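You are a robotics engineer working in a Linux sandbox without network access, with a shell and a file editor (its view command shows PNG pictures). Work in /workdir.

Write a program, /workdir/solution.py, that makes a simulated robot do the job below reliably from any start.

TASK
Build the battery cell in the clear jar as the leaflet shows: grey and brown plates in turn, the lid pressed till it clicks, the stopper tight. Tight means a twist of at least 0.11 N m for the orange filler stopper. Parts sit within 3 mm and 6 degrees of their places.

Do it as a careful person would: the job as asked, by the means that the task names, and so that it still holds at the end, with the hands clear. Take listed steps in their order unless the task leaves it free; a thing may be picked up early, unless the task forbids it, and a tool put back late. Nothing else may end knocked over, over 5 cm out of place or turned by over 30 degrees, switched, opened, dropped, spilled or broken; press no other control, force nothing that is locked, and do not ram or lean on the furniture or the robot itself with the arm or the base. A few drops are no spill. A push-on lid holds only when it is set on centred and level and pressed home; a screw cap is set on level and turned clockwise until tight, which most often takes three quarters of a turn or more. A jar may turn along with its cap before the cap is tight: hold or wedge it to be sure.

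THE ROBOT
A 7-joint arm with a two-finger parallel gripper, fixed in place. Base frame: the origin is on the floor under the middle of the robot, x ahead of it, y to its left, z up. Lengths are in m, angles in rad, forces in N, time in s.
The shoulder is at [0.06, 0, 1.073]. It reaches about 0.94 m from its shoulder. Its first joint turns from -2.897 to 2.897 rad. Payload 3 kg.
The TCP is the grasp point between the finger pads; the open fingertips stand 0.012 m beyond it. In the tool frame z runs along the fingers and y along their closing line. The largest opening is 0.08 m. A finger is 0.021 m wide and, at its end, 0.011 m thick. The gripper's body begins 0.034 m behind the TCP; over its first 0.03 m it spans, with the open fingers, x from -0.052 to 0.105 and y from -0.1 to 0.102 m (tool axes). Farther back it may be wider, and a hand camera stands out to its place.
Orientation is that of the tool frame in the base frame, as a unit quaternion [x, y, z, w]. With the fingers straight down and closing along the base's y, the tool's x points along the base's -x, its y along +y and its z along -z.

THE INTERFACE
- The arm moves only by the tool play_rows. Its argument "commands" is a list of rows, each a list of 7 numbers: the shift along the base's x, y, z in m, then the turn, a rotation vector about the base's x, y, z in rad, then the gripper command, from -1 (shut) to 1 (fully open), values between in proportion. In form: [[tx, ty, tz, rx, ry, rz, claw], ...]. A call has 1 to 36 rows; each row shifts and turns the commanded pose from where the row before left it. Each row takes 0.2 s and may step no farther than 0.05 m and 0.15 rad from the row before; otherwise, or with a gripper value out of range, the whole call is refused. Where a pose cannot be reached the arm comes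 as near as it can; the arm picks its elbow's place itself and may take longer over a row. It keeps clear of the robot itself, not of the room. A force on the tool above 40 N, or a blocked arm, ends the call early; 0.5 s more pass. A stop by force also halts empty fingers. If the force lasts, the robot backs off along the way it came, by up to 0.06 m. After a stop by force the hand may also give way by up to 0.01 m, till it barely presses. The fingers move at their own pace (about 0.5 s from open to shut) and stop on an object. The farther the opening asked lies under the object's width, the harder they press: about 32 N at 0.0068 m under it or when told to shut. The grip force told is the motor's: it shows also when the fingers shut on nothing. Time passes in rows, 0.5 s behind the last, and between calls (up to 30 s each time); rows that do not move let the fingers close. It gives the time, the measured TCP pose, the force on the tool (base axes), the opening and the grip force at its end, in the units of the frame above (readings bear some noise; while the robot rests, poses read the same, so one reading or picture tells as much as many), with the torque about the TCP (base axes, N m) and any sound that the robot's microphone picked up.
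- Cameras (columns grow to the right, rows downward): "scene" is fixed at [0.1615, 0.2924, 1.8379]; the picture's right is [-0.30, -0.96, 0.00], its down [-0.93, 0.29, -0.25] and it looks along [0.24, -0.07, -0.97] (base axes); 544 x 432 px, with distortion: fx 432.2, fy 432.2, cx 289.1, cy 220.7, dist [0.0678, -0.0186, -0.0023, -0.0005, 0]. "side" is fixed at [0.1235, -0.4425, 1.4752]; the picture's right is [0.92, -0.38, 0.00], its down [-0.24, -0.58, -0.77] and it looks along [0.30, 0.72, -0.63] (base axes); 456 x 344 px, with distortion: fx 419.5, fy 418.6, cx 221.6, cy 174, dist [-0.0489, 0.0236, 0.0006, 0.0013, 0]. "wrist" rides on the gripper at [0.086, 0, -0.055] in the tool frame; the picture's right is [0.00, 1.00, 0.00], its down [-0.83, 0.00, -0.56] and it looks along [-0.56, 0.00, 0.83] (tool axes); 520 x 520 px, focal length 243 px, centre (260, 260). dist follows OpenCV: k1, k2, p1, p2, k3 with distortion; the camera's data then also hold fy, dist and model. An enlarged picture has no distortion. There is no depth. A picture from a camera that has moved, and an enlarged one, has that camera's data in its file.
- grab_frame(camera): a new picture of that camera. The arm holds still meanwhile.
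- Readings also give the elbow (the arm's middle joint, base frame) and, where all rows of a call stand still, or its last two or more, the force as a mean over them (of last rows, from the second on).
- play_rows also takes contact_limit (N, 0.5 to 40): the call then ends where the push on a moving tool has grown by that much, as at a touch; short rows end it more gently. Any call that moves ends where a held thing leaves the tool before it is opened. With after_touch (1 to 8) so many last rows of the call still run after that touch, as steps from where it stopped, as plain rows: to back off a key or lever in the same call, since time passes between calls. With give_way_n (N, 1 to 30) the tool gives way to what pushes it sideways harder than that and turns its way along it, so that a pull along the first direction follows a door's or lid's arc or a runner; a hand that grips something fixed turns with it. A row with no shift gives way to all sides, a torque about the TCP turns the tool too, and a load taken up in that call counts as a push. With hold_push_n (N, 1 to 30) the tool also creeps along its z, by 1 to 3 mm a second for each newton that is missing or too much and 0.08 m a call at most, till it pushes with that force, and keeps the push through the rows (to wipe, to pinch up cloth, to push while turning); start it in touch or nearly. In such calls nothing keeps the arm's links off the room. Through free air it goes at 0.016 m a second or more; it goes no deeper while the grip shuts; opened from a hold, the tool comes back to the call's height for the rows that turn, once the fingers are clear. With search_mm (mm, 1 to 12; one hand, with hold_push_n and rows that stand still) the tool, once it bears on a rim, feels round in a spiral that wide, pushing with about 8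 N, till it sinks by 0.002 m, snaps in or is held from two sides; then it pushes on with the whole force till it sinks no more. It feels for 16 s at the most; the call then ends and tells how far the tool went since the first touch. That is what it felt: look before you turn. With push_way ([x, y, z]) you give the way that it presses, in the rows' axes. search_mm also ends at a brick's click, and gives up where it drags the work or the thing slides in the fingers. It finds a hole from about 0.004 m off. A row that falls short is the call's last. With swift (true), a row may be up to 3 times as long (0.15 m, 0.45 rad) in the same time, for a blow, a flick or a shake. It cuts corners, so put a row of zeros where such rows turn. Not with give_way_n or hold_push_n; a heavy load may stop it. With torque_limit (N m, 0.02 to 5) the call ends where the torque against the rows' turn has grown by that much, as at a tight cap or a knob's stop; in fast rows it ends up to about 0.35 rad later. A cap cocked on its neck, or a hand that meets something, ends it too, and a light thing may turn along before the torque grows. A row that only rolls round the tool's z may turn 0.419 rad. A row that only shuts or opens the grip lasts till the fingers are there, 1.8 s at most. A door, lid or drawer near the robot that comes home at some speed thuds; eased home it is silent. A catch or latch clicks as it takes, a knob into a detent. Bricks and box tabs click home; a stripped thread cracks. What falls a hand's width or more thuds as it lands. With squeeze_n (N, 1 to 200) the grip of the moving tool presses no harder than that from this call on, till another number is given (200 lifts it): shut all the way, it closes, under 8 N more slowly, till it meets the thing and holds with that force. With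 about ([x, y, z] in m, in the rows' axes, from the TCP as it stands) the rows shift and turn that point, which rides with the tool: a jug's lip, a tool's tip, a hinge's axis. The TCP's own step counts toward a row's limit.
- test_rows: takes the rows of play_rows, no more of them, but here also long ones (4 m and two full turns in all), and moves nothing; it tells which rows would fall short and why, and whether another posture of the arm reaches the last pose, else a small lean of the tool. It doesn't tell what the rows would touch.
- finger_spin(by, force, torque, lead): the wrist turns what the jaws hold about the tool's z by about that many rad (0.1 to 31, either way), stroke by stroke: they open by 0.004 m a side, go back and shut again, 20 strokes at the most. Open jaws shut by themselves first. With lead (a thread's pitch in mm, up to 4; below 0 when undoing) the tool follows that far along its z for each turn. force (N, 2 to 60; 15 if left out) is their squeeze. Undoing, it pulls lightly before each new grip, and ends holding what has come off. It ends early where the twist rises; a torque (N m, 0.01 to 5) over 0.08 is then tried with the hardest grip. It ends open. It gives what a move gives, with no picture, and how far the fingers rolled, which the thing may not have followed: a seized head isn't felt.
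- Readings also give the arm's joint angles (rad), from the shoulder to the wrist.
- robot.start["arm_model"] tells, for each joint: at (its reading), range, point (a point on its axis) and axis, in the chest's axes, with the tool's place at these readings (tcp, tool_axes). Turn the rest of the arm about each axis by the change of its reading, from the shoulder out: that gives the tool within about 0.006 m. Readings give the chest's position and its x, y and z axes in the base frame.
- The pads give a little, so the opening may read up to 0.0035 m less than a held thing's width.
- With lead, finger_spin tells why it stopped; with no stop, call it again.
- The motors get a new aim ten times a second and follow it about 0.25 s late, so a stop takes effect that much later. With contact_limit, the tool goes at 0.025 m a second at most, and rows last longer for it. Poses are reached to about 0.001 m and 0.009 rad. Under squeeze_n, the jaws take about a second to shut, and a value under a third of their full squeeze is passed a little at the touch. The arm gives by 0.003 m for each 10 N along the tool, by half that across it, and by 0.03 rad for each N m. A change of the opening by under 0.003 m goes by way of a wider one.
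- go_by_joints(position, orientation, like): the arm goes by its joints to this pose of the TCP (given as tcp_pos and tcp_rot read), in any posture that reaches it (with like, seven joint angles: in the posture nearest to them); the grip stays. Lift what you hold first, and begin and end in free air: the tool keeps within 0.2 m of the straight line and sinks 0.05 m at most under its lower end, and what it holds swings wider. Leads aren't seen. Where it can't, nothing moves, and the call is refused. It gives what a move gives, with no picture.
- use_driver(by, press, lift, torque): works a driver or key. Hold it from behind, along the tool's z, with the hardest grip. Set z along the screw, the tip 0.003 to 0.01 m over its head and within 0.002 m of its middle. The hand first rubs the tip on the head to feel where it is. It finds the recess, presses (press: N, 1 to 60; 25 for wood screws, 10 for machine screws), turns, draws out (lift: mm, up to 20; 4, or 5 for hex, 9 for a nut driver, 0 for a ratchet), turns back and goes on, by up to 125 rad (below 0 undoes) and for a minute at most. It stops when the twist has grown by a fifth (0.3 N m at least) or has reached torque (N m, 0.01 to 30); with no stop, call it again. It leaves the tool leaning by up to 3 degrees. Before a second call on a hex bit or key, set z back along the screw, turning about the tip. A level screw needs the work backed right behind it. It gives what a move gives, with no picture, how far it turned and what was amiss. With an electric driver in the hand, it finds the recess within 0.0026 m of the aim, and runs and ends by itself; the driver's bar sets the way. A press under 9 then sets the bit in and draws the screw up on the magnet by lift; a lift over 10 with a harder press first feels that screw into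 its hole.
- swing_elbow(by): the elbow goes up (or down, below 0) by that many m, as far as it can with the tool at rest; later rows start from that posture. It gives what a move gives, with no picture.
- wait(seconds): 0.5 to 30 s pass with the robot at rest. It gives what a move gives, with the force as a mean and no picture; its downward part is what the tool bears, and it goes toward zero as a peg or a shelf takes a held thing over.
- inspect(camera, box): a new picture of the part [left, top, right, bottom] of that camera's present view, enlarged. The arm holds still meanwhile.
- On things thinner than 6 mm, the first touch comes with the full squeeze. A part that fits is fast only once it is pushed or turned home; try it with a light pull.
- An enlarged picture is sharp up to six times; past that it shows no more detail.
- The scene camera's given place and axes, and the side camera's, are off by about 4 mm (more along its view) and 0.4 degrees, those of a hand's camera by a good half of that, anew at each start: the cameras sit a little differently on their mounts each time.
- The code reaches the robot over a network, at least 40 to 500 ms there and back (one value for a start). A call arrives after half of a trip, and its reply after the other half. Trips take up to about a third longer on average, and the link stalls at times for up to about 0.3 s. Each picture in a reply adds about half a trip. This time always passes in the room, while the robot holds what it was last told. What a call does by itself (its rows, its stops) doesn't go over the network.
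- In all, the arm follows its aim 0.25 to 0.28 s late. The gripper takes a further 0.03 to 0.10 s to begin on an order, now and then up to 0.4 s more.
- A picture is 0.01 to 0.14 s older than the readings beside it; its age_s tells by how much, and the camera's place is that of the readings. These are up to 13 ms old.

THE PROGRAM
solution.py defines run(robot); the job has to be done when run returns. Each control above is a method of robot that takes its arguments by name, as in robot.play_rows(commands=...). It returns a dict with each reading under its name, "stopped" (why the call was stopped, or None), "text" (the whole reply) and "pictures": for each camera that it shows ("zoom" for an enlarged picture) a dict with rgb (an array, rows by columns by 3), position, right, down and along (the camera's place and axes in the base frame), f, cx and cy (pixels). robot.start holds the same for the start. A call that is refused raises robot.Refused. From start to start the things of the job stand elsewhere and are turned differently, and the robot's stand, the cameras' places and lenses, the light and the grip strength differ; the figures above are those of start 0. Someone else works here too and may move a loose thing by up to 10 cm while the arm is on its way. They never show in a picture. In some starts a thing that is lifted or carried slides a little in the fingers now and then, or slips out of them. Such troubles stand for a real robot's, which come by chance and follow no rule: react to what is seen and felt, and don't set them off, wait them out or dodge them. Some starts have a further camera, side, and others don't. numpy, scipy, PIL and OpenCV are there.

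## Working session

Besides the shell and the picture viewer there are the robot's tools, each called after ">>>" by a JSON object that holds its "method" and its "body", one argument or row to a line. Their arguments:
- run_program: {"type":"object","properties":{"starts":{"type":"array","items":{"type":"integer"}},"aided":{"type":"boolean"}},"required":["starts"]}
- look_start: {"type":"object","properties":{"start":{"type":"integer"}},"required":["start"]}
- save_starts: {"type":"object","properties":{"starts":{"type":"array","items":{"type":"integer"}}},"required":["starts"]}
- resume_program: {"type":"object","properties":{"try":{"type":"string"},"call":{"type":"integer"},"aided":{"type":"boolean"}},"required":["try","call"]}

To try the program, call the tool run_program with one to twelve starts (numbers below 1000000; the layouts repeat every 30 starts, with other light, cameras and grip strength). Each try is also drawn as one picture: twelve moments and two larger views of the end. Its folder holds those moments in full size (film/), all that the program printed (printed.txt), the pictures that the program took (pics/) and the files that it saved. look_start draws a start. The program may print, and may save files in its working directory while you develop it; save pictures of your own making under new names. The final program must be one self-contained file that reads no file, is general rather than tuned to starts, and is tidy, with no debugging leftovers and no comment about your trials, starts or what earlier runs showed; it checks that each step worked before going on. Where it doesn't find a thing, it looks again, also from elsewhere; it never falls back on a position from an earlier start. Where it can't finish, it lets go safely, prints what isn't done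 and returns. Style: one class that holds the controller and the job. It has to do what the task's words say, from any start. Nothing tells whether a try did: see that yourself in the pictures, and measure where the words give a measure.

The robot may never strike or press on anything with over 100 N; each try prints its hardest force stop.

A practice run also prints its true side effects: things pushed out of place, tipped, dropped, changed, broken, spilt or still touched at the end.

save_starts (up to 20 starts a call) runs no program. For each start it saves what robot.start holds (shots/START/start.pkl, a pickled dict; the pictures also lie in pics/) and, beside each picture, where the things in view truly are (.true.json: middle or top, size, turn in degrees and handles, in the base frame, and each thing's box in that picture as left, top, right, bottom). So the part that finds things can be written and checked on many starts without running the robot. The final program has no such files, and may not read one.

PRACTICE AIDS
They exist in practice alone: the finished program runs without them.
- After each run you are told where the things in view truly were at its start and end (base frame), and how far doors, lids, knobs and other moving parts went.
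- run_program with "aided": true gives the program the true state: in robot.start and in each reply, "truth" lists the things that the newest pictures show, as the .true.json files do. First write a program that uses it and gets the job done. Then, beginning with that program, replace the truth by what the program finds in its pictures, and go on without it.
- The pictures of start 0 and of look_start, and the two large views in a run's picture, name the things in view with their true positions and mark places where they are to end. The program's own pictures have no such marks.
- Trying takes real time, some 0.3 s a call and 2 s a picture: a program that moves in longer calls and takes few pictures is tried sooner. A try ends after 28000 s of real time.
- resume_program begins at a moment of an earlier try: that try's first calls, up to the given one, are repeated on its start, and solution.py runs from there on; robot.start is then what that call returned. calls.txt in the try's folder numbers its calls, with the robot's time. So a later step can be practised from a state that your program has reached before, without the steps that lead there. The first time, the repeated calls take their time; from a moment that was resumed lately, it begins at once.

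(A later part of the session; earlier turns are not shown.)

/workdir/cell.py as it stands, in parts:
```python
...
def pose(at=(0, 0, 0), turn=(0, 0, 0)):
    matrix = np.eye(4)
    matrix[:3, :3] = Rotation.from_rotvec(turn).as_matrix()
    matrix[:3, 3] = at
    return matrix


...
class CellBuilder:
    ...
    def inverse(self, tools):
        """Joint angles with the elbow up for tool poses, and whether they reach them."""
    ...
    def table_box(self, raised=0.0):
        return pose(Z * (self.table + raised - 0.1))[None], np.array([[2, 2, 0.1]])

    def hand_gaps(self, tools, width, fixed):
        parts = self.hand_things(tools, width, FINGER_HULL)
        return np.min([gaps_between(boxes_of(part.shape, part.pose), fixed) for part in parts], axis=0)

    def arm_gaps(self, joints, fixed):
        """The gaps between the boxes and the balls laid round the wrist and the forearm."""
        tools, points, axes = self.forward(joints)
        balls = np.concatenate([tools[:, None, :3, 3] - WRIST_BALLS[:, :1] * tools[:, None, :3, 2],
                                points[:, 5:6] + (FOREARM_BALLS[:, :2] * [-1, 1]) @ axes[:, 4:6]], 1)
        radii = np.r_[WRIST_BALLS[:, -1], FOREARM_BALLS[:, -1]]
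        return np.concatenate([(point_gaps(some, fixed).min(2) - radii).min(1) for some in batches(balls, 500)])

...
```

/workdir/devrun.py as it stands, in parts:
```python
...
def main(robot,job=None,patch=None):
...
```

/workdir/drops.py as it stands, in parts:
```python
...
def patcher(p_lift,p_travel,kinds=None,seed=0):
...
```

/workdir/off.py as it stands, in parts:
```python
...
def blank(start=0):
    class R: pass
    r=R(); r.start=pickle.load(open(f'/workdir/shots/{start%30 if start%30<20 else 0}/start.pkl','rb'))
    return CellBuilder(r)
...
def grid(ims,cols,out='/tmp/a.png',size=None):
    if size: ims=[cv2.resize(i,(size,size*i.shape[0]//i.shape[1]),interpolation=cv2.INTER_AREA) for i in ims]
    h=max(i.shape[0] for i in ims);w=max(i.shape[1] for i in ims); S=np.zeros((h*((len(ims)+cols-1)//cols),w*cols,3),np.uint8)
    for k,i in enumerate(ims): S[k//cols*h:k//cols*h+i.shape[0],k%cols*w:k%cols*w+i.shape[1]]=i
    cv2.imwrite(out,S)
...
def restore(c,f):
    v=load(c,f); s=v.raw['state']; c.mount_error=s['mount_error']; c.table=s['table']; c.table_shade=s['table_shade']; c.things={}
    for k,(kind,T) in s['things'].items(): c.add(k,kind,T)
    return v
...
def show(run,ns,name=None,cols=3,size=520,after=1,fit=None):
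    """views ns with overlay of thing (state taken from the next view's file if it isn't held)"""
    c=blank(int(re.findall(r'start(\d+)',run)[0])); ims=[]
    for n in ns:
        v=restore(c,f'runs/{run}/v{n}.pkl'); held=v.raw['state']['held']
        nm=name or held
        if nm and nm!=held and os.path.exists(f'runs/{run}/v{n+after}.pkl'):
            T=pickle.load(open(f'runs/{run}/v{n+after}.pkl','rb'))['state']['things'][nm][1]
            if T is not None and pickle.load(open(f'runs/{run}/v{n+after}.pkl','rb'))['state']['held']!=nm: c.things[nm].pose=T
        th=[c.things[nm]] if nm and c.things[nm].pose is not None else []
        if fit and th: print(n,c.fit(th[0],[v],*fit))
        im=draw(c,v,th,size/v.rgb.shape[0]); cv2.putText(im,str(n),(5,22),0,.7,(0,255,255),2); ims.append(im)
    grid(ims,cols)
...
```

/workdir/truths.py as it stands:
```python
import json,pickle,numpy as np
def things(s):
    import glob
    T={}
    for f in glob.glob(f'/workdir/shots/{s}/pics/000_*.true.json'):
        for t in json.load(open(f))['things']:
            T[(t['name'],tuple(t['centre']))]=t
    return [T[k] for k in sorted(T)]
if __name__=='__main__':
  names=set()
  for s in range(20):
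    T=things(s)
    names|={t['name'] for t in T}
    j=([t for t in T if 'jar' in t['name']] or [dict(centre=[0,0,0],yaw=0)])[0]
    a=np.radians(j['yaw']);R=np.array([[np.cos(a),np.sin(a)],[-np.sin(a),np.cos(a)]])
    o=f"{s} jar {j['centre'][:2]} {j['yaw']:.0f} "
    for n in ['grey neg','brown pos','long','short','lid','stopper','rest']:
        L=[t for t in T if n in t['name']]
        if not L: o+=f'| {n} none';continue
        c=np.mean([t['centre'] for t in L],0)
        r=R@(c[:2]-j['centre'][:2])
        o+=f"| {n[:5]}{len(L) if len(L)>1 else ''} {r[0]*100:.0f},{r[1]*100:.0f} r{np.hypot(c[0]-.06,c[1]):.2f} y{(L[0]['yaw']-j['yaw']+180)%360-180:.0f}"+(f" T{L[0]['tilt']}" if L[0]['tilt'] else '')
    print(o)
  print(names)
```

View /tmp/a.png

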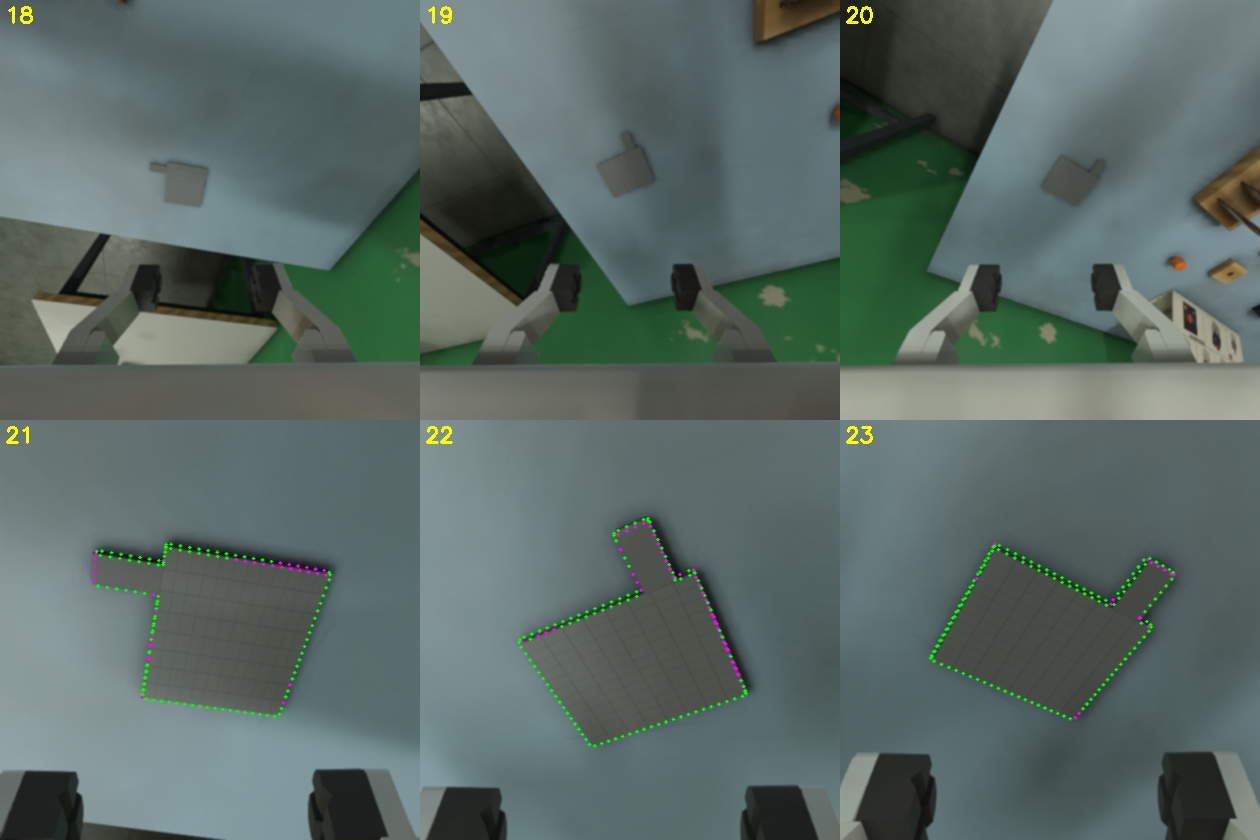

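```bash
cd /workdir; cat > solution.py <<'E'
import sys; sys.path.insert(0,'/workdir'); import devrun, drops
def run(robot): devrun.main(robot,patch=drops.patcher(0.0,0.85,('long strap','short strap','lid'),5))
E
```

```text
(no output)
```

>>> {"method": "run_program", "body": {
  "starts": [187,193,194,189,192,195,196,198,199]
}}

```text
start 187: the program ran to its end; ended at 838 s after 415 calls; force stops 0; side effects: none; picture: runs/041_start187/film.png
truly, at the start (base frame, m): grey negative plate middle [0.039, 0.645, 0.794], turned -23.0 degrees; grey negative plate middle [0.055, 0.682, 0.794], turned -23.0 degrees; grey negative plate middle [0.07, 0.718, 0.794], turned -23.0 degrees; grey negative plate middle [0.086, 0.755, 0.794], turned -23.0 degrees; grey negative plate middle [0.102, 0.792, 0.794], turned -23.0 degrees; long post strap middle [-0.095, 0.785, 0.758], turned 147.0 degrees; brown positive plate middle [0.286, 0.373, 0.794], turned -43.0 degrees; brown positive plate middle [0.313, 0.402, 0.794], turned -43.0 degrees; brown positive plate middle [0.341, 0.431, 0.794], turned -43.0 degrees; brown positive plate middle [0.368, 0.46, 0.794], turned -43.0 degrees; short post strap middle [0.568, 0.573, 0.758], turned 98.0 degrees; black cell lid middle [0.268, 0.813, 0.767], turned 16.0 degrees; orange filler stopper middle [0.464, 0.638, 0.754], turned -10.0 degrees; brown plate board middle [0.327, 0.417, 0.753], turned -43.0 degrees; clear cell jar middle [0.219, 0.643, 0.792], turned -45.0 degrees
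truly, at the end (base frame, m): grey negative plate middle [0.242, 0.667, 0.808], turned -45.0 degrees; grey negative plate middle [0.23, 0.655, 0.808], turned -45.0 degrees; grey negative plate middle [0.219, 0.644, 0.808], turned -45.0 degrees; grey negative plate middle [0.208, 0.632, 0.808], turned -45.0 degrees; grey negative plate middle [0.197, 0.621, 0.808], turned -45.0 degrees; long post strap middle [-0.182, 0.87, 0.758], turned 131.0 degrees; brown positive plate middle [0.236, 0.661, 0.808], turned -45.0 degrees; brown positive plate middle [0.225, 0.649, 0.808], turned -44.0 degrees; brown positive plate middle [0.213, 0.638, 0.808], turned -45.0 degrees; brown positive plate middle [0.202, 0.627, 0.808], turned -45.0 degrees; short post strap middle [0.568, 0.573, 0.758], turned 98.0 degrees; black cell lid middle [0.268, 0.813, 0.767], turned 16.0 degrees; orange filler stopper middle [0.464, 0.638, 0.754], turned -10.0 degrees; brown plate board middle [0.327, 0.417, 0.753], turned -43.0 degrees; clear cell jar middle [0.219, 0.643, 0.792], turned -45.0 degrees

start 193: the program ran to its end; ended at 687 s after 333 calls; force stops 0; side effects: none; picture: runs/041_start193/film.png
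truly, at the start (base frame, m): grey negative plate middle [0.397, 0.517, 0.794], turned -87.0 degrees; grey negative plate middle [0.437, 0.519, 0.794], turned -87.0 degrees; grey negative plate middle [0.477, 0.521, 0.794], turned -87.0 degrees; grey negative plate middle [0.517, 0.523, 0.794], turned -87.0 degrees; grey negative plate middle [0.557, 0.525, 0.794], turned -87.0 degrees; long post strap middle [0.518, 0.63, 0.758], turned -66.0 degrees; brown positive plate middle [0.432, 0.026, 0.794], turned -93.0 degrees; brown positive plate middle [0.472, 0.023, 0.794], turned -93.0 degrees; brown positive plate middle [0.512, 0.021, 0.794], turned -93.0 degrees; brown positive plate middle [0.552, 0.019, 0.794], turned -93.0 degrees; short post strap middle [0.407, 0.181, 0.758], turned -149.0 degrees; black cell lid middle [0.666, 0.506, 0.767], turned 180.0 degrees; orange filler stopper middle [0.699, 0.079, 0.754], turned -94.0 degrees; clear cell jar middle [0.51, 0.3, 0.792], turned -90.0 degrees
truly, at the end (base frame, m): grey negative plate middle [0.541, 0.3, 0.808], turned -90.0 degrees; grey negative plate middle [0.526, 0.3, 0.808], turned -90.0 degrees; grey negative plate middle [0.51, 0.3, 0.808], turned -90.0 degrees; grey negative plate middle [0.494, 0.3, 0.808], turned -90.0 degrees; grey negative plate middle [0.478, 0.299, 0.808], turned -90.0 degrees; long post strap middle [0.529, 0.393, 0.754], turned 90.0 degrees; brown positive plate middle [0.534, 0.301, 0.808], turned -90.0 degrees; brown positive plate middle [0.518, 0.301, 0.808], turned -90.0 degrees; brown positive plate middle [0.502, 0.301, 0.808], turned -90.0 degrees; brown positive plate middle [0.485, 0.3, 0.808], turned -90.0 degrees; short post strap middle [0.51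, 0.276, 0.867], turned -89.0 degrees; black cell lid middle [0.509, 0.299, 0.853], turned -90.0 degrees; orange filler stopper middle [0.509, 0.299, 0.887], turned -45.0 degrees; clear cell jar middle [0.51, 0.3, 0.792], turned -90.0 degrees; brown plate board middle [0.492, 0.022, 0.753], turned -93.0 degrees

start 194: the program ran to its end; ended at 905 s after 401 calls; force stops 0; side effects: none; picture: runs/041_start194/film.png
truly, at the start (base frame, m): grey negative plate middle [0.076, 0.69, 0.794], turned -55.0 degrees; grey negative plate middle [0.109, 0.713, 0.794], turned -55.0 degrees; grey negative plate middle [0.142, 0.736, 0.794], turned -55.0 degrees; grey negative plate middle [0.175, 0.758, 0.794], turned -55.0 degrees; grey negative plate middle [0.208, 0.781, 0.794], turned -55.0 degrees; long post strap middle [-0.017, 0.826, 0.758], turned -35.0 degrees; brown positive plate middle [0.434, 0.27, 0.794], turned -58.0 degrees; brown positive plate middle [0.468, 0.291, 0.794], turned -58.0 degrees; brown positive plate middle [0.502, 0.312, 0.794], turned -58.0 degrees; brown positive plate middle [0.536, 0.333, 0.794], turned -58.0 degrees; short post strap middle [0.518, 0.468, 0.758], turned -99.0 degrees; black cell lid middle [0.293, 0.683, 0.767], turned 37.0 degrees; orange filler stopper middle [0.142, 0.479, 0.754], turned -51.0 degrees; clear cell jar middle [0.29, 0.502, 0.792], turned -45.0 degrees
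truly, at the end (base frame, m): grey negative plate middle [0.312, 0.525, 0.808], turned -45.0 degrees; grey negative plate middle [0.301, 0.513, 0.808], turned -45.0 degrees; grey negative plate middle [0.29, 0.502, 0.808], turned -45.0 degrees; grey negative plate middle [0.278, 0.491, 0.808], turned -45.0 degrees; grey negative plate middle [0.266, 0.479, 0.808], turned -45.0 degrees; long post strap middle [0.272, 0.519, 0.867], turned 135.0 degrees; brown positive plate middle [0.307, 0.519, 0.808], turned -45.0 degrees; brown positive plate middle [0.296, 0.508, 0.808], turned -45.0 degrees; brown positive plate middle [0.284, 0.497, 0.808], turned -45.0 degrees; brown positive plate middle [0.273, 0.485, 0.808], turned -45.0 degrees; short post strap middle [0.307, 0.485, 0.867], turned 135.0 degrees; black cell lid middle [0.289, 0.502, 0.853], turned -45.0 degrees; orange filler stopper middle [0.289, 0.502, 0.887], turned -78.0 degrees; clear cell jar middle [0.29, 0.502, 0.792], turned -45.0 degrees

start 189: the program ran to its end; ended at 1499 s after 742 calls; force stops 0; side effects: none; picture: runs/041_start189/film.png
truly, at the start (base frame, m): grey negative plate middle [0.148, 0.707, 0.794], turned -35.0 degrees; grey negative plate middle [0.171, 0.74, 0.794], turned -35.0 degrees; grey negative plate middle [0.194, 0.773, 0.794], turned -35.0 degrees; grey negative plate middle [0.217, 0.806, 0.794], turned -35.0 degrees; grey negative plate middle [0.24, 0.838, 0.794], turned -35.0 degrees; long post strap middle [0.36, 0.636, 0.758], turned -152.0 degrees; brown positive plate middle [0.414, 0.269, 0.794], turned -14.0 degrees; brown positive plate middle [0.424, 0.308, 0.794], turned -14.0 degrees; brown positive plate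 middle [0.433, 0.347, 0.794], turned -14.0 degrees; brown positive plate middle [0.443, 0.386, 0.794], turned -14.0 degrees; short post strap middle [0.594, 0.477, 0.758], turned 118.0 degrees; black cell lid middle [0.442, 0.697, 0.767], turned 125.0 degrees; orange filler stopper middle [0.181, 0.571, 0.754], turned -4.0 degrees; brown plate board middle [0.428, 0.327, 0.753], turned -14.0 degrees; clear cell jar middle [0.325, 0.537, 0.792], turned -45.0 degrees; vent rest middle [0.484, 0.583, 0.748], turned -45.0 degrees
truly, at the end (base frame, m): grey negative plate middle [0.349, 0.559, 0.808], turned -45.0 degrees; grey negative plate middle [0.338, 0.548, 0.808], turned -45.0 degrees; grey negative plate middle [0.326, 0.537, 0.808], turned -45.0 degrees; grey negative plate middle [0.315, 0.525, 0.808], turned -45.0 degrees; grey negative plate middle [0.304, 0.514, 0.808], turned -45.0 degrees; long post strap middle [0.309, 0.554, 0.867], turned 135.0 degrees; brown positive plate middle [0.343, 0.553, 0.808], turned -45.0 degrees; brown positive plate middle [0.332, 0.542, 0.808], turned -45.0 degrees; brown positive plate middle [0.32, 0.531, 0.808], turned -45.0 degrees; brown positive plate middle [0.309, 0.519, 0.808], turned -45.0 degrees; short post strap middle [0.344, 0.519, 0.867], turned 135.0 degrees; black cell lid middle [0.326, 0.537, 0.854], turned -44.0 degrees; orange filler stopper middle [0.326, 0.537, 0.887], turned -9.0 degrees; clear cell jar middle [0.326, 0.537, 0.792], turned -45.0 degrees; brown plate board middle [0.428, 0.327, 0.753], turned -14.0 degrees

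start 192: the program ran to its end; ended at 694 s after 314 calls; force stops 0; side effects: none; picture: runs/041_start192/film.png
truly, at the start (base frame, m): grey negative plate middle [0.382, 0.428, 0.794], turned -106.0 degrees; grey negative plate middle [0.421, 0.417, 0.794], turned -106.0 degrees; grey negative plate middle [0.459, 0.406, 0.794], turned -106.0 degrees; grey negative plate middle [0.497, 0.394, 0.794], turned -106.0 degrees; grey negative plate middle [0.536, 0.383, 0.794], turned -106.0 degrees; long post strap middle [0.464, 0.643, 0.758], turned -27.0 degrees; brown positive plate middle [0.558, 0.005, 0.794], turned -103.0 degrees; brown positive plate middle [0.597, -0.004, 0.794], turned -103.0 degrees; brown positive plate middle [0.636, -0.012, 0.794], turned -103.0 degrees; brown positive plate middle [0.675, -0.021, 0.794], turned -103.0 degrees; short post strap middle [0.486, -0.192, 0.758], turned 115.0 degrees; black cell lid middle [0.679, 0.244, 0.767], turned 8.0 degrees; orange filler stopper middle [0.618, 0.181, 0.754], turned -94.0 degrees; clear cell jar middle [0.51, 0.2, 0.792], turned -90.0 degrees; grey plate board middle [0.459, 0.406, 0.753], turned -106.0 degrees; vent rest middle [0.655, 0.12, 0.748], turned -90.0 degrees
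truly, at the end (base frame, m): grey negative plate middle [0.542, 0.2, 0.808], turned -90.0 degrees; grey negative plate middle [0.525, 0.2, 0.808], turned -90.0 degrees; grey negative plate middle [0.51, 0.2, 0.808], turned -90.0 degrees; grey negative plate middle [0.494, 0.2, 0.808], turned -90.0 degrees; grey negative plate middle [0.478, 0.2, 0.808], turned -90.0 degrees; long post strap middle [0.51, 0.225, 0.867], turned -89.0 degrees; brown positive plate middle [0.534, 0.2, 0.808], turned -90.0 degrees; brown positive plate middle [0.518, 0.2, 0.808], turned -90.0 degrees; brown positive plate middle [0.501, 0.2, 0.808], turned -90.0 degrees; brown positive plate middle [0.485, 0.2, 0.808], turned -90.0 degrees; short post strap middle [0.51, 0.175, 0.867], turned 90.0 degrees; black cell lid middle [0.51, 0.2, 0.854], turned -90.0 degrees; orange filler stopper middle [0.51, 0.2, 0.887], turned 22.0 degrees; clear cell jar middle [0.51, 0.2, 0.792], turned -90.0 degrees

start 195: the program ran to its end; ended at 736 s after 351 calls; force stops 0; side effects: cl strap minus was dropped, not set down; cl strap plus was dropped, not set down; cl lid was dropped, not set down; picture: runs/041_start195/film.png
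truly, at the start (base frame, m): grey negative plate middle [0.142, 0.73, 0.794], turned -53.0 degrees; grey negative plate middle [0.174, 0.754, 0.794], turned -53.0 degrees; grey negative plate middle [0.206, 0.777, 0.794], turned -53.0 degrees; grey negative plate middle [0.238, 0.801, 0.794], turned -53.0 degrees; grey negative plate middle [0.27, 0.825, 0.794], turned -53.0 degrees; long post strap middle [0.103, 0.6, 0.758], turned 49.0 degrees; brown positive plate middle [0.378, 0.33, 0.794], turned -21.0 degrees; brown positive plate middle [0.392, 0.368, 0.794], turned -21.0 degrees; brown positive plate middle [0.406, 0.405, 0.794], turned -21.0 degrees; brown positive plate middle [0.421, 0.442, 0.794], turned -21.0 degrees; short post strap middle [0.588, 0.389, 0.758], turned -97.0 degrees; black cell lid middle [0.384, 0.734, 0.767], turned 139.0 degrees; orange filler stopper middle [0.228, 0.513, 0.754], turned 42.0 degrees; brown plate board middle [0.399, 0.386, 0.753], turned -21.0 degrees; clear cell jar middle [0.29, 0.573, 0.792], turned -45.0 degrees
truly, at the end (base frame, m): grey negative plate middle [0.312, 0.595, 0.808], turned -45.0 degrees; grey negative plate middle [0.301, 0.585, 0.808], turned -45.0 degrees; grey negative plate middle [0.29, 0.573, 0.808], turned -45.0 degrees; grey negative plate middle [0.278, 0.562, 0.808], turned -45.0 degrees; grey negative plate middle [0.267, 0.551, 0.808], turned -45.0 degrees; long post strap middle [0.272, 0.591, 0.867], turned -45.0 degrees; brown positive plate middle [0.306, 0.59, 0.808], turned -45.0 degrees; brown positive plate middle [0.295, 0.579, 0.808], turned -45.0 degrees; brown positive plate middle [0.283, 0.567, 0.808], turned -45.0 degrees; brown positive plate middle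 [0.273, 0.556, 0.808], turned -45.0 degrees; short post strap middle [0.307, 0.555, 0.867], turned -45.0 degrees; black cell lid middle [0.29, 0.573, 0.854], turned -46.0 degrees; orange filler stopper middle [0.29, 0.573, 0.887], turned 118.0 degrees; clear cell jar middle [0.29, 0.573, 0.792], turned -45.0 degrees; brown plate board middle [0.399, 0.386, 0.753], turned -21.0 degrees

start 196: the program ran to its end; ended at 827 s after 370 calls; force stops 0; side effects: none; picture: runs/041_start196/film.png
truly, at the start (base frame, m): grey negative plate middle [0.079, 0.593, 0.794], turned -44.0 degrees; grey negative plate middle [0.107, 0.622, 0.794], turned -44.0 degrees; grey negative plate middle [0.135, 0.65, 0.794], turned -44.0 degrees; grey negative plate middle [0.163, 0.679, 0.794], turned -44.0 degrees; grey negative plate middle [0.191, 0.707, 0.794], turned -44.0 degrees; long post strap middle [0.186, 0.346, 0.758], turned 75.0 degrees; brown positive plate middle [0.431, 0.285, 0.794], turned -63.0 degrees; brown positive plate middle [0.467, 0.303, 0.794], turned -63.0 degrees; brown positive plate middle [0.502, 0.322, 0.794], turned -63.0 degrees; brown positive plate middle [0.538, 0.34, 0.794], turned -63.0 degrees; short post strap middle [0.548, 0.14, 0.758], turned 105.0 degrees; black cell lid middle [0.057, 0.825, 0.767], turned 170.0 degrees; orange filler stopper middle [0.345, 0.37, 0.76], turned 99.0 degrees; brown plate board middle [0.484, 0.313, 0.753], turned -63.0 degrees; clear cell jar middle [0.29, 0.431, 0.792], turned -45.0 degrees; vent rest middle [0.449, 0.477, 0.748], turned -45.0 degrees
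truly, at the end (base frame, m): grey negative plate middle [0.313, 0.453, 0.808], turned -45.0 degrees; grey negative plate middle [0.301, 0.442, 0.808], turned -45.0 degrees; grey negative plate middle [0.29, 0.43, 0.808], turned -45.0 degrees; grey negative plate middle [0.279, 0.419, 0.808], turned -45.0 degrees; grey negative plate middle [0.267, 0.408, 0.808], turned -45.0 degrees; long post strap middle [0.273, 0.448, 0.867], turned 135.0 degrees; brown positive plate middle [0.307, 0.448, 0.808], turned -45.0 degrees; brown positive plate middle [0.295, 0.437, 0.808], turned -45.0 degrees; brown positive plate middle [0.284, 0.425, 0.808], turned -45.0 degrees; brown positive plate middle [0.273, 0.414, 0.808], turned -45.0 degrees; short post strap middle [0.308, 0.413, 0.867], turned 136.0 degrees; black cell lid middle [0.29, 0.43, 0.854], turned -45.0 degrees; orange filler stopper middle [0.29, 0.43, 0.887], turned -72.0 degrees; clear cell jar middle [0.29, 0.431, 0.792], turned -45.0 degrees

start 198: the program ran to its end; ended at 2073 s after 814 calls; force stops 0; side effects: cl strap minus on the floor; picture: runs/041_start198/film.png
truly, at the start (base frame, m): grey negative plate middle [0.078, 0.729, 0.794], turned -36.0 degrees; grey negative plate middle [0.101, 0.761, 0.794], turned -36.0 degrees; grey negative plate middle [0.125, 0.794, 0.794], turned -36.0 degrees; grey negative plate middle [0.148, 0.826, 0.794], turned -36.0 degrees; grey negative plate middle [0.172, 0.858, 0.794], turned -36.0 degrees; long post strap middle [0.156, 0.516, 0.758], turned 39.0 degrees; brown positive plate middle [0.419, 0.395, 0.794], turned -38.0 degrees; brown positive plate middle [0.444, 0.427, 0.794], turned -38.0 degrees;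 brown positive plate middle [0.469, 0.458, 0.794], turned -38.0 degrees; brown positive plate middle [0.493, 0.49, 0.794], turned -38.0 degrees; short post strap middle [0.355, 0.343, 0.758], turned 159.0 degrees; black cell lid middle [0.286, 0.747, 0.767], turned 62.0 degrees; orange filler stopper middle [0.549, 0.582, 0.754], turned 34.0 degrees; brown plate board middle [0.456, 0.442, 0.753], turned -38.0 degrees
truly, at the end (base frame, m): grey negative plate middle [0.277, 0.631, 0.808], turned -45.0 degrees; grey negative plate middle [0.265, 0.619, 0.808], turned -45.0 degrees; grey negative plate middle [0.254, 0.608, 0.808], turned -45.0 degrees; grey negative plate middle [0.242, 0.597, 0.808], turned -45.0 degrees; grey negative plate middle [0.231, 0.585, 0.808], turned -45.0 degrees; long post strap middle [-0.005, 0.294, 0.011], turned -98.0 degrees; brown positive plate middle [0.271, 0.625, 0.808], turned -45.0 degrees; brown positive plate middle [0.26, 0.614, 0.808], turned -45.0 degrees; brown positive plate middle [0.248, 0.603, 0.808], turned -45.0 degrees; brown positive plate middle [0.237, 0.592, 0.808], turned -45.0 degrees; short post strap middle [0.355, 0.343, 0.758], turned 159.0 degrees; black cell lid middle [0.246, 0.748, 0.773], turned 85.0 degrees; orange filler stopper middle [0.549, 0.582, 0.754], turned 34.0 degrees; clear cell jar middle [0.254, 0.608, 0.792], turned -45.0 degrees

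start 199: the program ran to its end; ended at 1035 s after 456 calls; force stops 0; side effects: none; picture: runs/041_start199/film.png
truly, at the start (base frame, m): grey negative plate middle [0.064, 0.667, 0.794], turned -65.0 degrees; grey negative plate middle [0.101, 0.684, 0.794], turned -65.0 degrees; grey negative plate middle [0.137, 0.701, 0.794], turned -65.0 degrees; grey negative plate middle [0.173, 0.717, 0.794], turned -65.0 degrees; grey negative plate middle [0.209, 0.734, 0.794], turned -65.0 degrees; long post strap middle [-0.032, 0.614, 0.758], turned -52.0 degrees; brown positive plate middle [0.36, 0.263, 0.794], turned -38.0 degrees; brown positive plate middle [0.385, 0.295, 0.794], turned -38.0 degrees; brown positive plate middle [0.409, 0.326, 0.794], turned -38.0 degrees; brown positive plate middle [0.434, 0.357, 0.794], turned -38.0 degrees; short post strap middle [0.546, 0.515, 0.758], turned 6.0 degrees; black cell lid middle [0.358, 0.675, 0.767], turned -41.0 degrees; orange filler stopper middle [0.378, 0.583, 0.754], turned -48.0 degrees; clear cell jar middle [0.29, 0.502, 0.792], turned -45.0 degrees; brown plate board middle [0.397, 0.31, 0.753], turned -38.0 degrees; vent rest middle [0.449, 0.548, 0.748], turned -45.0 degrees
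truly, at the end (base frame, m): grey negative plate middle [0.312, 0.525, 0.808], turned -45.0 degrees; grey negative plate middle [0.3, 0.514, 0.808], turned -45.0 degrees; grey negative plate middle [0.289, 0.502, 0.808], turned -45.0 degrees; grey negative plate middle [0.279, 0.49, 0.808], turned -45.0 degrees; grey negative plate middle [0.268, 0.479, 0.808], turned -45.0 degrees; long post strap middle [0.271, 0.52, 0.867], turned -44.0 degrees; brown positive plate middle [0.306, 0.52, 0.808], turned -45.0 degrees; brown positive plate middle [0.294, 0.508, 0.808], turned -45.0 degrees; brown positive plate middle [0.284, 0.497, 0.808], turned -45.0 degrees; brown positive plate middle [0.272, 0.486, 0.808], turned -45.0 degrees; short post strap middle [0.306, 0.484, 0.867], turned -45.0 degrees; black cell lid middle [0.289, 0.502, 0.854], turned -46.0 degrees; orange filler stopper middle [0.289, 0.502, 0.887], turned -177.0 degrees; clear cell jar middle [0.289, 0.502, 0.792], turned -45.0 degrees; brown plate board middle [0.397, 0.311, 0.753], turned -39.0 degrees
```

```bash
cd /workdir; sed -n '/INJECT long/,/plan short/p' runs/041_start193/log.txt | cut -c1-160 | head -60; echo; sed -n '/INJECT long/,$p' runs/041_start187/log.txt | grep -v "  cand\|find " | cut -c1-160 | uniq -c | head -20; echo;  sed -n '/INJECT long/,$p' runs/041_start198/log.txt | grep -v "  cand\|find " | cut -c1-160 | uniq -c | head -50
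```

```text
[62|343] INJECT long strap 10 13 [534.2 387.4 911. ]
[62|345] HEARD thud
Trying again, as the long strap slipped out of the fingers.
[65|356]   cand long strap [527.8 447.  753.1] 0.67 0.64 0.86 True
[65|356]   cand long strap [527.8 447.  753.1] 0.66 0.64 0.85 True
[65|356]   cand long strap [527.8 446.9 753.1] 0.67 0.64 0.86 True
[65|356]   cand long strap [493.8 440.1 769.4] 0.21 0.31 0.57 True
[65|356] find long strap True [65.3 65.2 63.8] [527.8 447.  753.1]
[65|356]   cand long strap [527.3 446.3 754.9] 0.65 0.65 0.83 True
[65|356]   cand long strap [527.3 446.4 754.9] 0.65 0.65 0.84 True
[65|356] find long strap False [64.9 64.1] [527.3 446.4 754.9]
[65|356]   cand long strap [526.3 452.8 749.2] 0.47 0.38 0.73 True
[65|356] find long strap False [] 0
[68|374]   cand long strap [527.8 446.8 756.3] 0.76 0.66 0.9 True
[68|374]   cand long strap [527.8 446.8 756.3] 0.76 0.66 0.9 True
[68|374]   cand long strap [527.8 446.8 756.3] 0.77 0.66 0.89 True
[68|374] find long strap True [69.5 67.6 67.6] [527.8 446.8 756.3]
[68|374]   cand long strap [527.8 446.8 756.3] 0.77 0.64 0.9 True
[68|374]   cand long strap [527.8 446.8 756.3] 0.77 0.64 0.89 True
[68|374] find long strap False [67.9 67.7] [527.8 446.8 756.3]
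[68|374]   cand long strap [525.7 456.7 748.3] 0.61 0.24 0.84 True
[68|374] find long strap False [] 0
[68|374] plan long strap 2.96 (0.0126, array([ 0.2, -0.1, -1. ]), 'jar')
[69|381] confirm long strap 0.62 0.88 [-0.1 -0.6  0.3 -1.   0.1  0.2]
[70|384] confirm long strap 0.67 0.88 [ 0.   0.3  0.3  0.1 -0.1 -0.1]
[70|389] grip long strap 0.0128 [-0.  -0.1 -0.2  0.  -0.2  0.2]
[71|390] held long strap [0.75, 0.7] 0.85 [-0.3  0.1  0.3 -0.2 -0.2  0.2]
[71|390] plan long strap 0.86 (0.0128, array([ 0.2, -0.1, -1. ]), 'jar')
[72|393] held long strap [0.79, 0.76] 0.89 [ 0.   0.   0.2 -0.   0.3 -0. ]
[72|398] lower long strap 6 0.1 [ 1.1  0.3 -2. ] thud
[73|400] confirm long strap 0.75 0.97 [-0.4 -0.4 -0.1 -0.9  0.4  0.4]
[73|400] seated long strap [-0.5 -0.8  0.1 -0.8  0.5  0.7]
[73|400] plan short strap 0.61 (0.0126, array([ 0.,  0., -1.]), 'jar')


      1 [69|389] INJECT long strap 10 20 [192.2 568.8 909.5]
      1 [69|392] HEARD thud
      1 Trying again, as the long strap slipped out of the fingers.
      1 Trying again, as the long strap can't be taken as it lies.
      3 Trying again, as it found no way there; nothing moved.
      1 Trying again, as the long strap can't be taken as it lies.
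      1 Trying again, as it found no way there; nothing moved.
      1 Trying again, as the long strap can't be taken as it lies.
      1 [223|1294] drag long strap [252.  751.8 783.8] [-72.  -51.8  -0. ] 6.6909 [ 0.  0. -1.]
      1 [223|1314] touched [247.1 754.1 793.1] [-0.2 -0.1  1.4]
      1 [223|1318] dragged [174.1 702.3 790.5] [0.4 0.2 1.7]
      1 Trying again, as the long strap can't be taken as it lies.
      7 Trying again, as it found no way there; nothing moved.
      1 Giving up, as it found no way there; nothing moved. Not done: the long strap, the short strap, the lid, the stopper, tightening the stopper.
      1 real 2480 cpu 553 MB 282
```

```bash
cd /workdir; sed -n '/INJECT/,$p' runs/041_start189/log.txt | grep "INJECT\|Trying\|drag\|plan\|built" | cut -c1-140 | uniq -c | head -60
```

```text
      1 [63|342] INJECT long strap 2 16 [360.9 635.1 879.9]
      1 Trying again, as the long strap slipped out of the fingers.
      1 Trying again, as the long strap can't be taken as it lies.
      1 [78|431] plan long strap 5.54 (0.0126, array([-0., -0., -1.]), 'jar')
      1 Trying again, as the long strap is not between the fingers.
      1 [86|483] plan long strap 7.46 (0.0126, array([-0., -0., -1.]), 'jar')
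      1 [97|564] plan long strap 46.38 (0.012, array([1., 0., 0.]), 'base')
      1 [99|579] plan long strap 4.81 (0.0126, array([-0., -0., -1.]), 'jar')
      1 [110|655] plan long strap 46.78 (0.0119, array([ 1. ,  0. , -0.2]), 'base')
      1 [112|669] plan long strap 5.19 (0.0126, array([-0., -0., -1.]), 'jar')
      1 [123|737] plan long strap 46.38 (0.0121, array([ 1. , -0. ,  0.2]), 'base')
      1 [125|750] plan long strap 3.6 (0.0126, array([-0., -0., -1.]), 'jar')
      1 [136|814] plan long strap 46.55 (0.012, array([ 1. , -0. ,  0.2]), 'base')
      1 [138|828] plan long strap 4.12 (0.0126, array([-0., -0., -1.]), 'jar')
      1 [149|894] plan long strap 6.16 (0.0121, array([ 0.7,  0. , -0.7]), 'jar')
      1 Trying again, as the long strap did not stay where it was put.
      1 [158|941] plan long strap 4.34 (0.0126, array([ 0.3, -0. , -1. ]), 'jar')
      1 [161|961] plan long strap 1.09 (0.0124, array([ 0.3, -0. , -1. ]), 'jar')
      1 [163|976] plan short strap 0.56 (0.0126, array([ 0.,  0., -1.]), 'jar')
      1 [167|990] plan short strap 0.52 (0.0123, array([ 0., -0., -1.]), 'jar')
      1 [167|993] INJECT short strap 3 12 [595.  475.8 906.5]
      1 Trying again, as the short strap slipped out of the fingers.
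      1 [173|1022] plan short strap 1.03 (0.0126, array([ 0.,  0., -1.]), 'jar')
      1 [177|1037] plan short strap 0.73 (0.0122, array([ 0., -0., -1.]), 'jar')
      1 [179|1049] plan lid 3.94 (0.0236, array([ 0.3, -0.1, -0.9]), 'jar')
      1 [182|1065] plan lid 2.2 (0.0238, array([ 0.3, -0.1, -0.9]), 'jar')
      1 [182|1073] INJECT lid 32 38 [334.1 552.9 999.8]
      1 Trying again, as the lid slipped out of the fingers.
      2 Trying again, as the lid can't be taken as it lies.
      1 [200|1164] drag lid [576.6 659.9 828.9] [ 43.4 -99.9  -0. ] 4.2502 [ 0.4 -0.  -0.9]
      1 [200|1185] dragged [611.7 566.1 845.4] [-1.3  1.   3.6]
      1 Trying again, as the lid can't be taken as it lies.
      1 [206|1216] plan lid 18.24 (0.0236, array([ 0.2, -0.7, -0.6]), 'base')
      1 Trying again, as the hand met something (stopped in row 5: the arm was blocked (forearm on something outside); the commanded pose is now the
      1 [207|1231] plan lid 16.85 (0.0236, array([ 0.2, -0.6, -0.8]), 'base')
      1 [210|1250] plan lid 10.29 (0.0236, array([ 0.2, -0.6, -0.8]), 'base')
      1 [212|1269] plan lid 1.46 (0.0236, array([ 0.,  0., -1.]), 'jar')
      1 [215|1284] plan lid 0.8 (0.0223, array([-0., -0., -1.]), 'jar')
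      1 [220|1316] plan stopper 0.75 (0.0286, array([ 0.,  0., -1.]), 'lid')
      1 [223|1335] plan stopper 0.99 (0.0269, array([-0., -0., -1.]), 'lid')
      1 The cell is built.
```

```bash
cd /workdir; sed -n '/seated long/,$p' runs/041_start193/log.txt | grep -v "  cand\|find " | cut -c1-150 | head -40; echo; grep -n "long strap" runs/041_start187/log.txt | grep -v "  cand" | cut -c1-150 | head -24; tail -3 runs/041_start187/log.txt
```

```text
[73|400] seated long strap [-0.5 -0.8  0.1 -0.8  0.5  0.7]
[73|400] plan short strap 0.61 (0.0126, array([ 0.,  0., -1.]), 'jar')
[74|404] confirm short strap 0.73 0.89 [ 1.   2.1 -0.9  0.2  0.5  0.3]
[75|407] confirm short strap 0.73 0.89 [ 0.4  0.2 -0.3 -0.1  0.2 -0.1]
[75|412] grip short strap 0.0124 [ 0.5 -0.9 -0.  -0.4 -0.2  0. ]
[76|413] held short strap [0.83, 0.79] 0.86 [-0.5 -0.   0.2  0.1 -0.2 -0.4]
[76|413] plan short strap 0.51 (0.0124, array([ 0.,  0., -1.]), 'jar')
[76|417] INJECT short strap 13 14 [509.5 274.4 907.4]
Trying again, as the short strap slipped out of the fingers.
[82|450] seated short strap [ 0.5  0.5 -1.2 -0.4  0.4 -0.1]
[82|450] plan lid 1.04 (0.0236, array([ 0.,  0., -1.]), 'jar')
[83|460] confirm lid 0.84 0.9 [2.4 2.3 0.2 0.2 0.2 0.4]
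[84|463] confirm lid 0.84 0.92 [ 0.2  0.3  0.2 -0.  -0.1  0. ]
[84|466] grip lid 0.0229 [-0.4  0.1  0.9 -0.   0.  -0.4]
[85|468] held lid [0.85, 0.8] 0.9 [-0.  -0.2 -0.2  0.1  0.2  0.1]
[85|468] plan lid 0.7 (0.0229, array([-0., -0., -1.]), 'jar')
[85|472] INJECT lid 16 21 [551.  336.7 980. ]
Trying again, as the lid slipped out of the fingers.
[91|504] plan lid 26.07 (0.0045, array([-0.7,  0. ,  0.7]), 'base')
[92|514] confirm lid 0.54 0.7 [-0.1 -2.9 -0.8  0.2  1.3  1.2]
[93|517] confirm lid 0.59 0.83 [-0.2  1.3  1.1  2.1 -0.8 -0.2]
[93|521] grip lid 0.0047 [ 0.5 -0.1 -0.2  0.3  0.2  0.1]
[94|523] held lid [0.82, 0.77] 0.81 [-0.5 -0.5 -0.7 -0.4  0.8 -0.1]
[94|523] plan lid 20.96 (0.0047, array([-0.7,  0. ,  0.7]), 'base')
[95|533] held lid [0.98, 0.93] 0.75 [-0.1  0.1 -0.1  0.1  0.1  0.3]
[95|537] lower lid 6 -1.0 [ 0.  -0.6  2.2] thud
[96|540] confirm lid 0.97 0.84 [-1.  -0.3 -1.8 -0.3 -0.4  0. ]
[96|540] plan lid 10.77 (0.0236, array([-0.6,  0. , -0.8]), 'jar')
[97|546] confirm lid 0.63 0.65 [-0.  -1.1  0.1 -0.1  0.2 -0.7]
[98|549] confirm lid 0.48 0.52 [-0.2  0.2  0.2 -0.3  0.2  0.1]
[98|554] grip lid 0.0227 [ 0.1 -0.5 -0.4 -0.1 -0.1 -0.1]
[99|555] held lid [0.38, 0.11] 0.42 [ 0.9  0.2 -0.2  0.  -0.5  0.2]
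[100|555] held lid [0.43, 0.25, 0.25, 0.24, 0.26, 0.04] 0.45 [ 1.   0.2 -0.2 -0.  -0.5  0.2]
[100|555] plan lid 4.81 (0.0227, array([-0.6,  0. , -0.8]), 'jar')
[101|564] held lid [0.41, 0.3] 0.76 [-0.2 -0.1  0.2  0.3 -0.2 -0. ]
[101|570] lower lid 6 1.3 [-0.1 -0.2  0.7] thud
[101|573] HEARD snap
[101|573] press 15 0.8837 [-0.4 -0.3 -0.5] thudsnap
[102|575] confirm lid 0.66 0.81 [-0.7 -0.4 -0.5 -0.5 -0.   0. ]
[102|575] seated lid [-0.4  0.8 -0.5 -0.4 -0.1 -0. ]

29:[14|49] find long strap False [65.4] [-94.7 782.3 757.7]
50:[14|49] find long strap False [65.4 65.3] [-94.7 782.3 757.7]
192:[75|392] plan long strap 1.33 (0.0126, array([-0.2,  0.1, -1. ]), 'jar')
193:[76|396] confirm long strap 0.63 0.92 [-0.6  2.9 -0.3 -0.7 -0.   0.4]
194:[77|399] confirm long strap 0.59 0.91 [ 0.   0.5  0.4 -0.   0.  -0. ]
195:[77|403] grip long strap 0.0127 [ 0.2 -0.6  0.4 -0.   0.1 -0.1]
196:[78|404] held long strap [0.76, 0.71] 0.87 [ 0.2  0.2  0.5  0.1 -0.4 -0.2]
197:[78|404] plan long strap 0.73 (0.0127, array([-0.2,  0.1, -1. ]), 'jar')
199:Trying again, as the long strap slipped out of the fingers.
208:[81|417] find long strap True [72.1 72.  71.9 70.  69.4] [-182.5  870.3  755.2]
210:[81|417] find long strap False [70.8] [-182.2  869.5  756.4]
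212:[81|417] find long strap False [46.4] [-187.5  873.2  750.3]
222:[84|432] find long strap True [76.6 73.9 73.9 73.9 73.9] [-182.1  869.4  757.6]
224:[84|432] find long strap False [76.2] [-182.1  869.4  757.7]
226:[84|432] find long strap False [] 0
227:Trying again, as the long strap can't be taken as it lies.
234:[87|446] find long strap True [70.3 69.5 68.2] [-182.   869.9  755.7]
237:[87|446] find long strap False [69.5 68.4] [-181.8  869.5  756.4]
239:[87|446] find long strap False [42.3] [-186.8  873.2  750.8]
249:[90|461] find long strap True [72.3 72.3 72.3 70.8 70.8] [-182.1  869.8  757.3]
251:[90|461] find long strap False [72.1] [-182.1  869.8  757.4]
253:[90|461] find long strap False [] 0
254:Trying again, as the long strap can't be taken as it lies.
260:[93|476] find long strap True [70.1 69.2 38.5] [-181.9  870.   755.6]
Trying again, as the long strap can't be taken as it lies.
Giving up, as the long strap can't be taken as it lies. Not done: the long strap, the short strap, the lid, the stopper, tightening the stopper.
real 1139 cpu 219 MB 288
```

```bash
cd /workdir; sed -n 195,200p runs/041_start187/log.txt | cut -c1-200; cat > /tmp/t.py <<'E'
from off import *
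ims=[]
for run,ns in (('041_start193',(82,87,90)),('041_start187',(77,79,82))):
    c=blank(int(run[-3:]))
    for n in ns:
        v=restore(c,f'runs/{run}/v{n}.pkl')
        im=cv2.resize(np.clip(v.rgb,0,255).astype(np.uint8)[...,::-1].copy(),(420,420)); cv2.putText(im,f'{run[-3:]} {n}',(5,22),0,.7,(0,255,255),2); ims.append(im)
grid(ims,3)
E
python3 - < /tmp/t.py
```

```text
[77|403] grip long strap 0.0127 [ 0.2 -0.6  0.4 -0.   0.1 -0.1]
[78|404] held long strap [0.76, 0.71] 0.87 [ 0.2  0.2  0.5  0.1 -0.4 -0.2]
[78|404] plan long strap 0.73 (0.0127, array([-0.2,  0.1, -1. ]), 'jar')
[78|406] HEARD thud
Trying again, as the long strap slipped out of the fingers.
[81|417]   cand long strap [-182.5  870.4  755.1] 0.67 0.74 0.84 True
```

View /tmp/a.png

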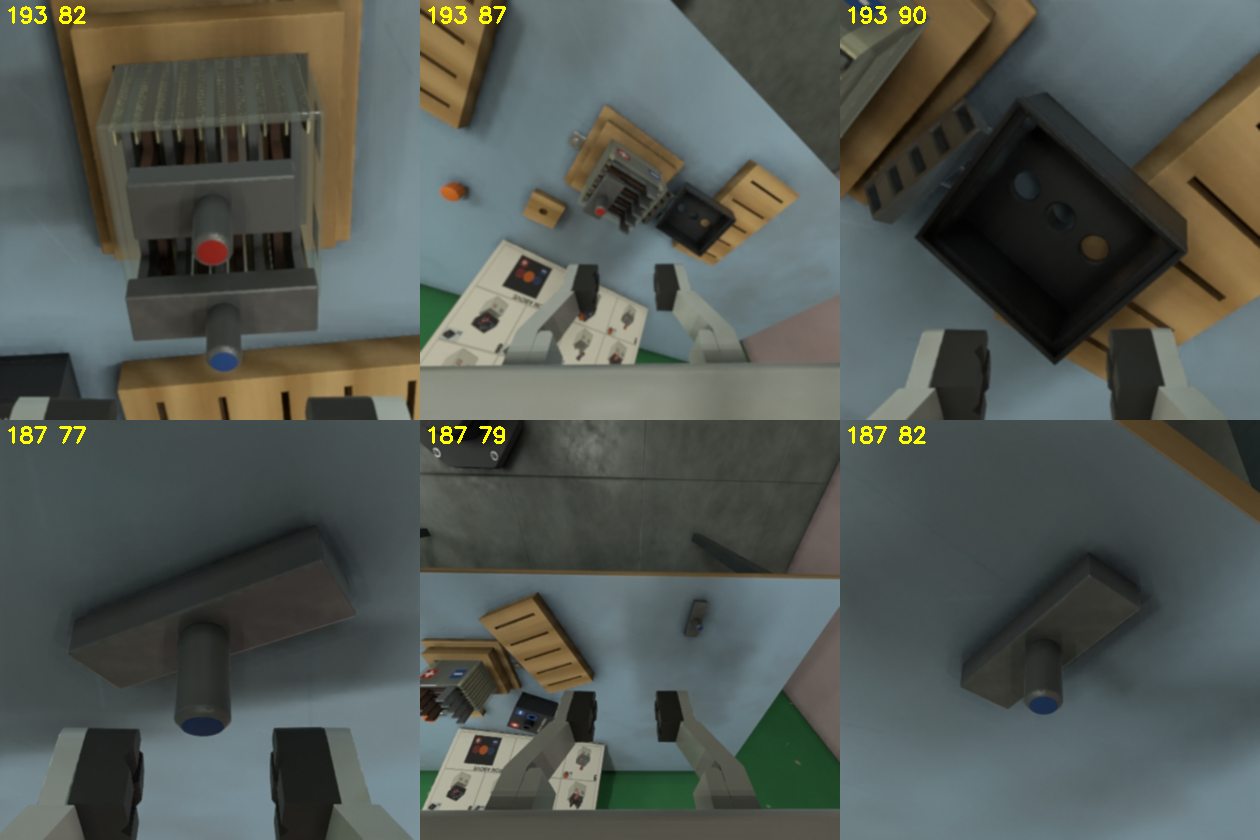

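```bash
cd /workdir; cat > /tmp/t.py <<'E'
from fall import *
c=blank(7); c.things={}
for q4 in (0.7,0.5):
  c.joint_range[0,3]=q4
  for z in (0.765,0.79):
    row=[]
    for lean in range(0,91,10):
        rs=np.arange(.7,.96,.005); best=[]
        for flip in (0,np.pi):
            tools=np.array([pose(c.shoulder*[1,1,0]+[0,0,z])@pose(turn=Z*1.2)@pose(X*r)@pose(turn=Y*-lean*DEG)@DOWN@pose(turn=Z*flip) for r in rs])
            j,ok=c.inverse(tools); ok&=c.hand_gaps(tools,.027,c.table_box())>0; ok&=c.arm_gaps(j,c.table_box())>.005
            best.append(rs[ok].max() if ok.any() else 0)
        row.append(max(best))
    print(q4,z,np.round(row,3).tolist())
import truths
d=[]
for s in range(20):
    for t in truths.things(s):
        if 'strap' in t['name'] or 'lid' in t['name'] or 'stopper' in t['name']: d.append((round(float(np.hypot(t['centre'][0]-.06,t['centre'][1])),3),t['name'][:10],s))
print(sorted(d)[::-1][:24])
E
python3 - < /tmp/t.py
```

```text
0.7 0.765 [0.795, 0.825, 0.85, 0.87, 0.88, 0.885, 0.0, 0.0, 0.0, 0.0]
0.7 0.79 [0.795, 0.83, 0.855, 0.875, 0.89, 0.895, 0.89, 0.0, 0.0, 0.0]
0.5 0.765 [0.8, 0.83, 0.855, 0.875, 0.885, 0.89, 0.0, 0.0, 0.0, 0.0]
0.5 0.79 [0.8, 0.835, 0.86, 0.88, 0.895, 0.9, 0.895, 0.0, 0.0, 0.0]
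[(0.864, 'long post ', 0), (0.839, 'black cell', 7), (0.83, 'long post ', 14), (0.83, 'black cell', 3), (0.829, 'long post ', 17), (0.825, 'black cell', 16), (0.807, 'long post ', 3), (0.802, 'long post ', 4), (0.802, 'black cell', 15), (0.8, 'long post ', 7), (0.795, 'black cell', 9), (0.789, 'black cell', 13), (0.78, 'black cell', 18), (0.779, 'long post ', 13), (0.776, 'black cell', 6), (0.765, 'short post', 7), (0.76, 'orange fil', 18), (0.759, 'long post ', 12), (0.755, 'orange fil', 7), (0.743, 'long post ', 10), (0.738, 'black cell', 19), (0.737, 'black cell', 1), (0.722, 'black cell', 14), (0.716, 'short post', 9)]
```

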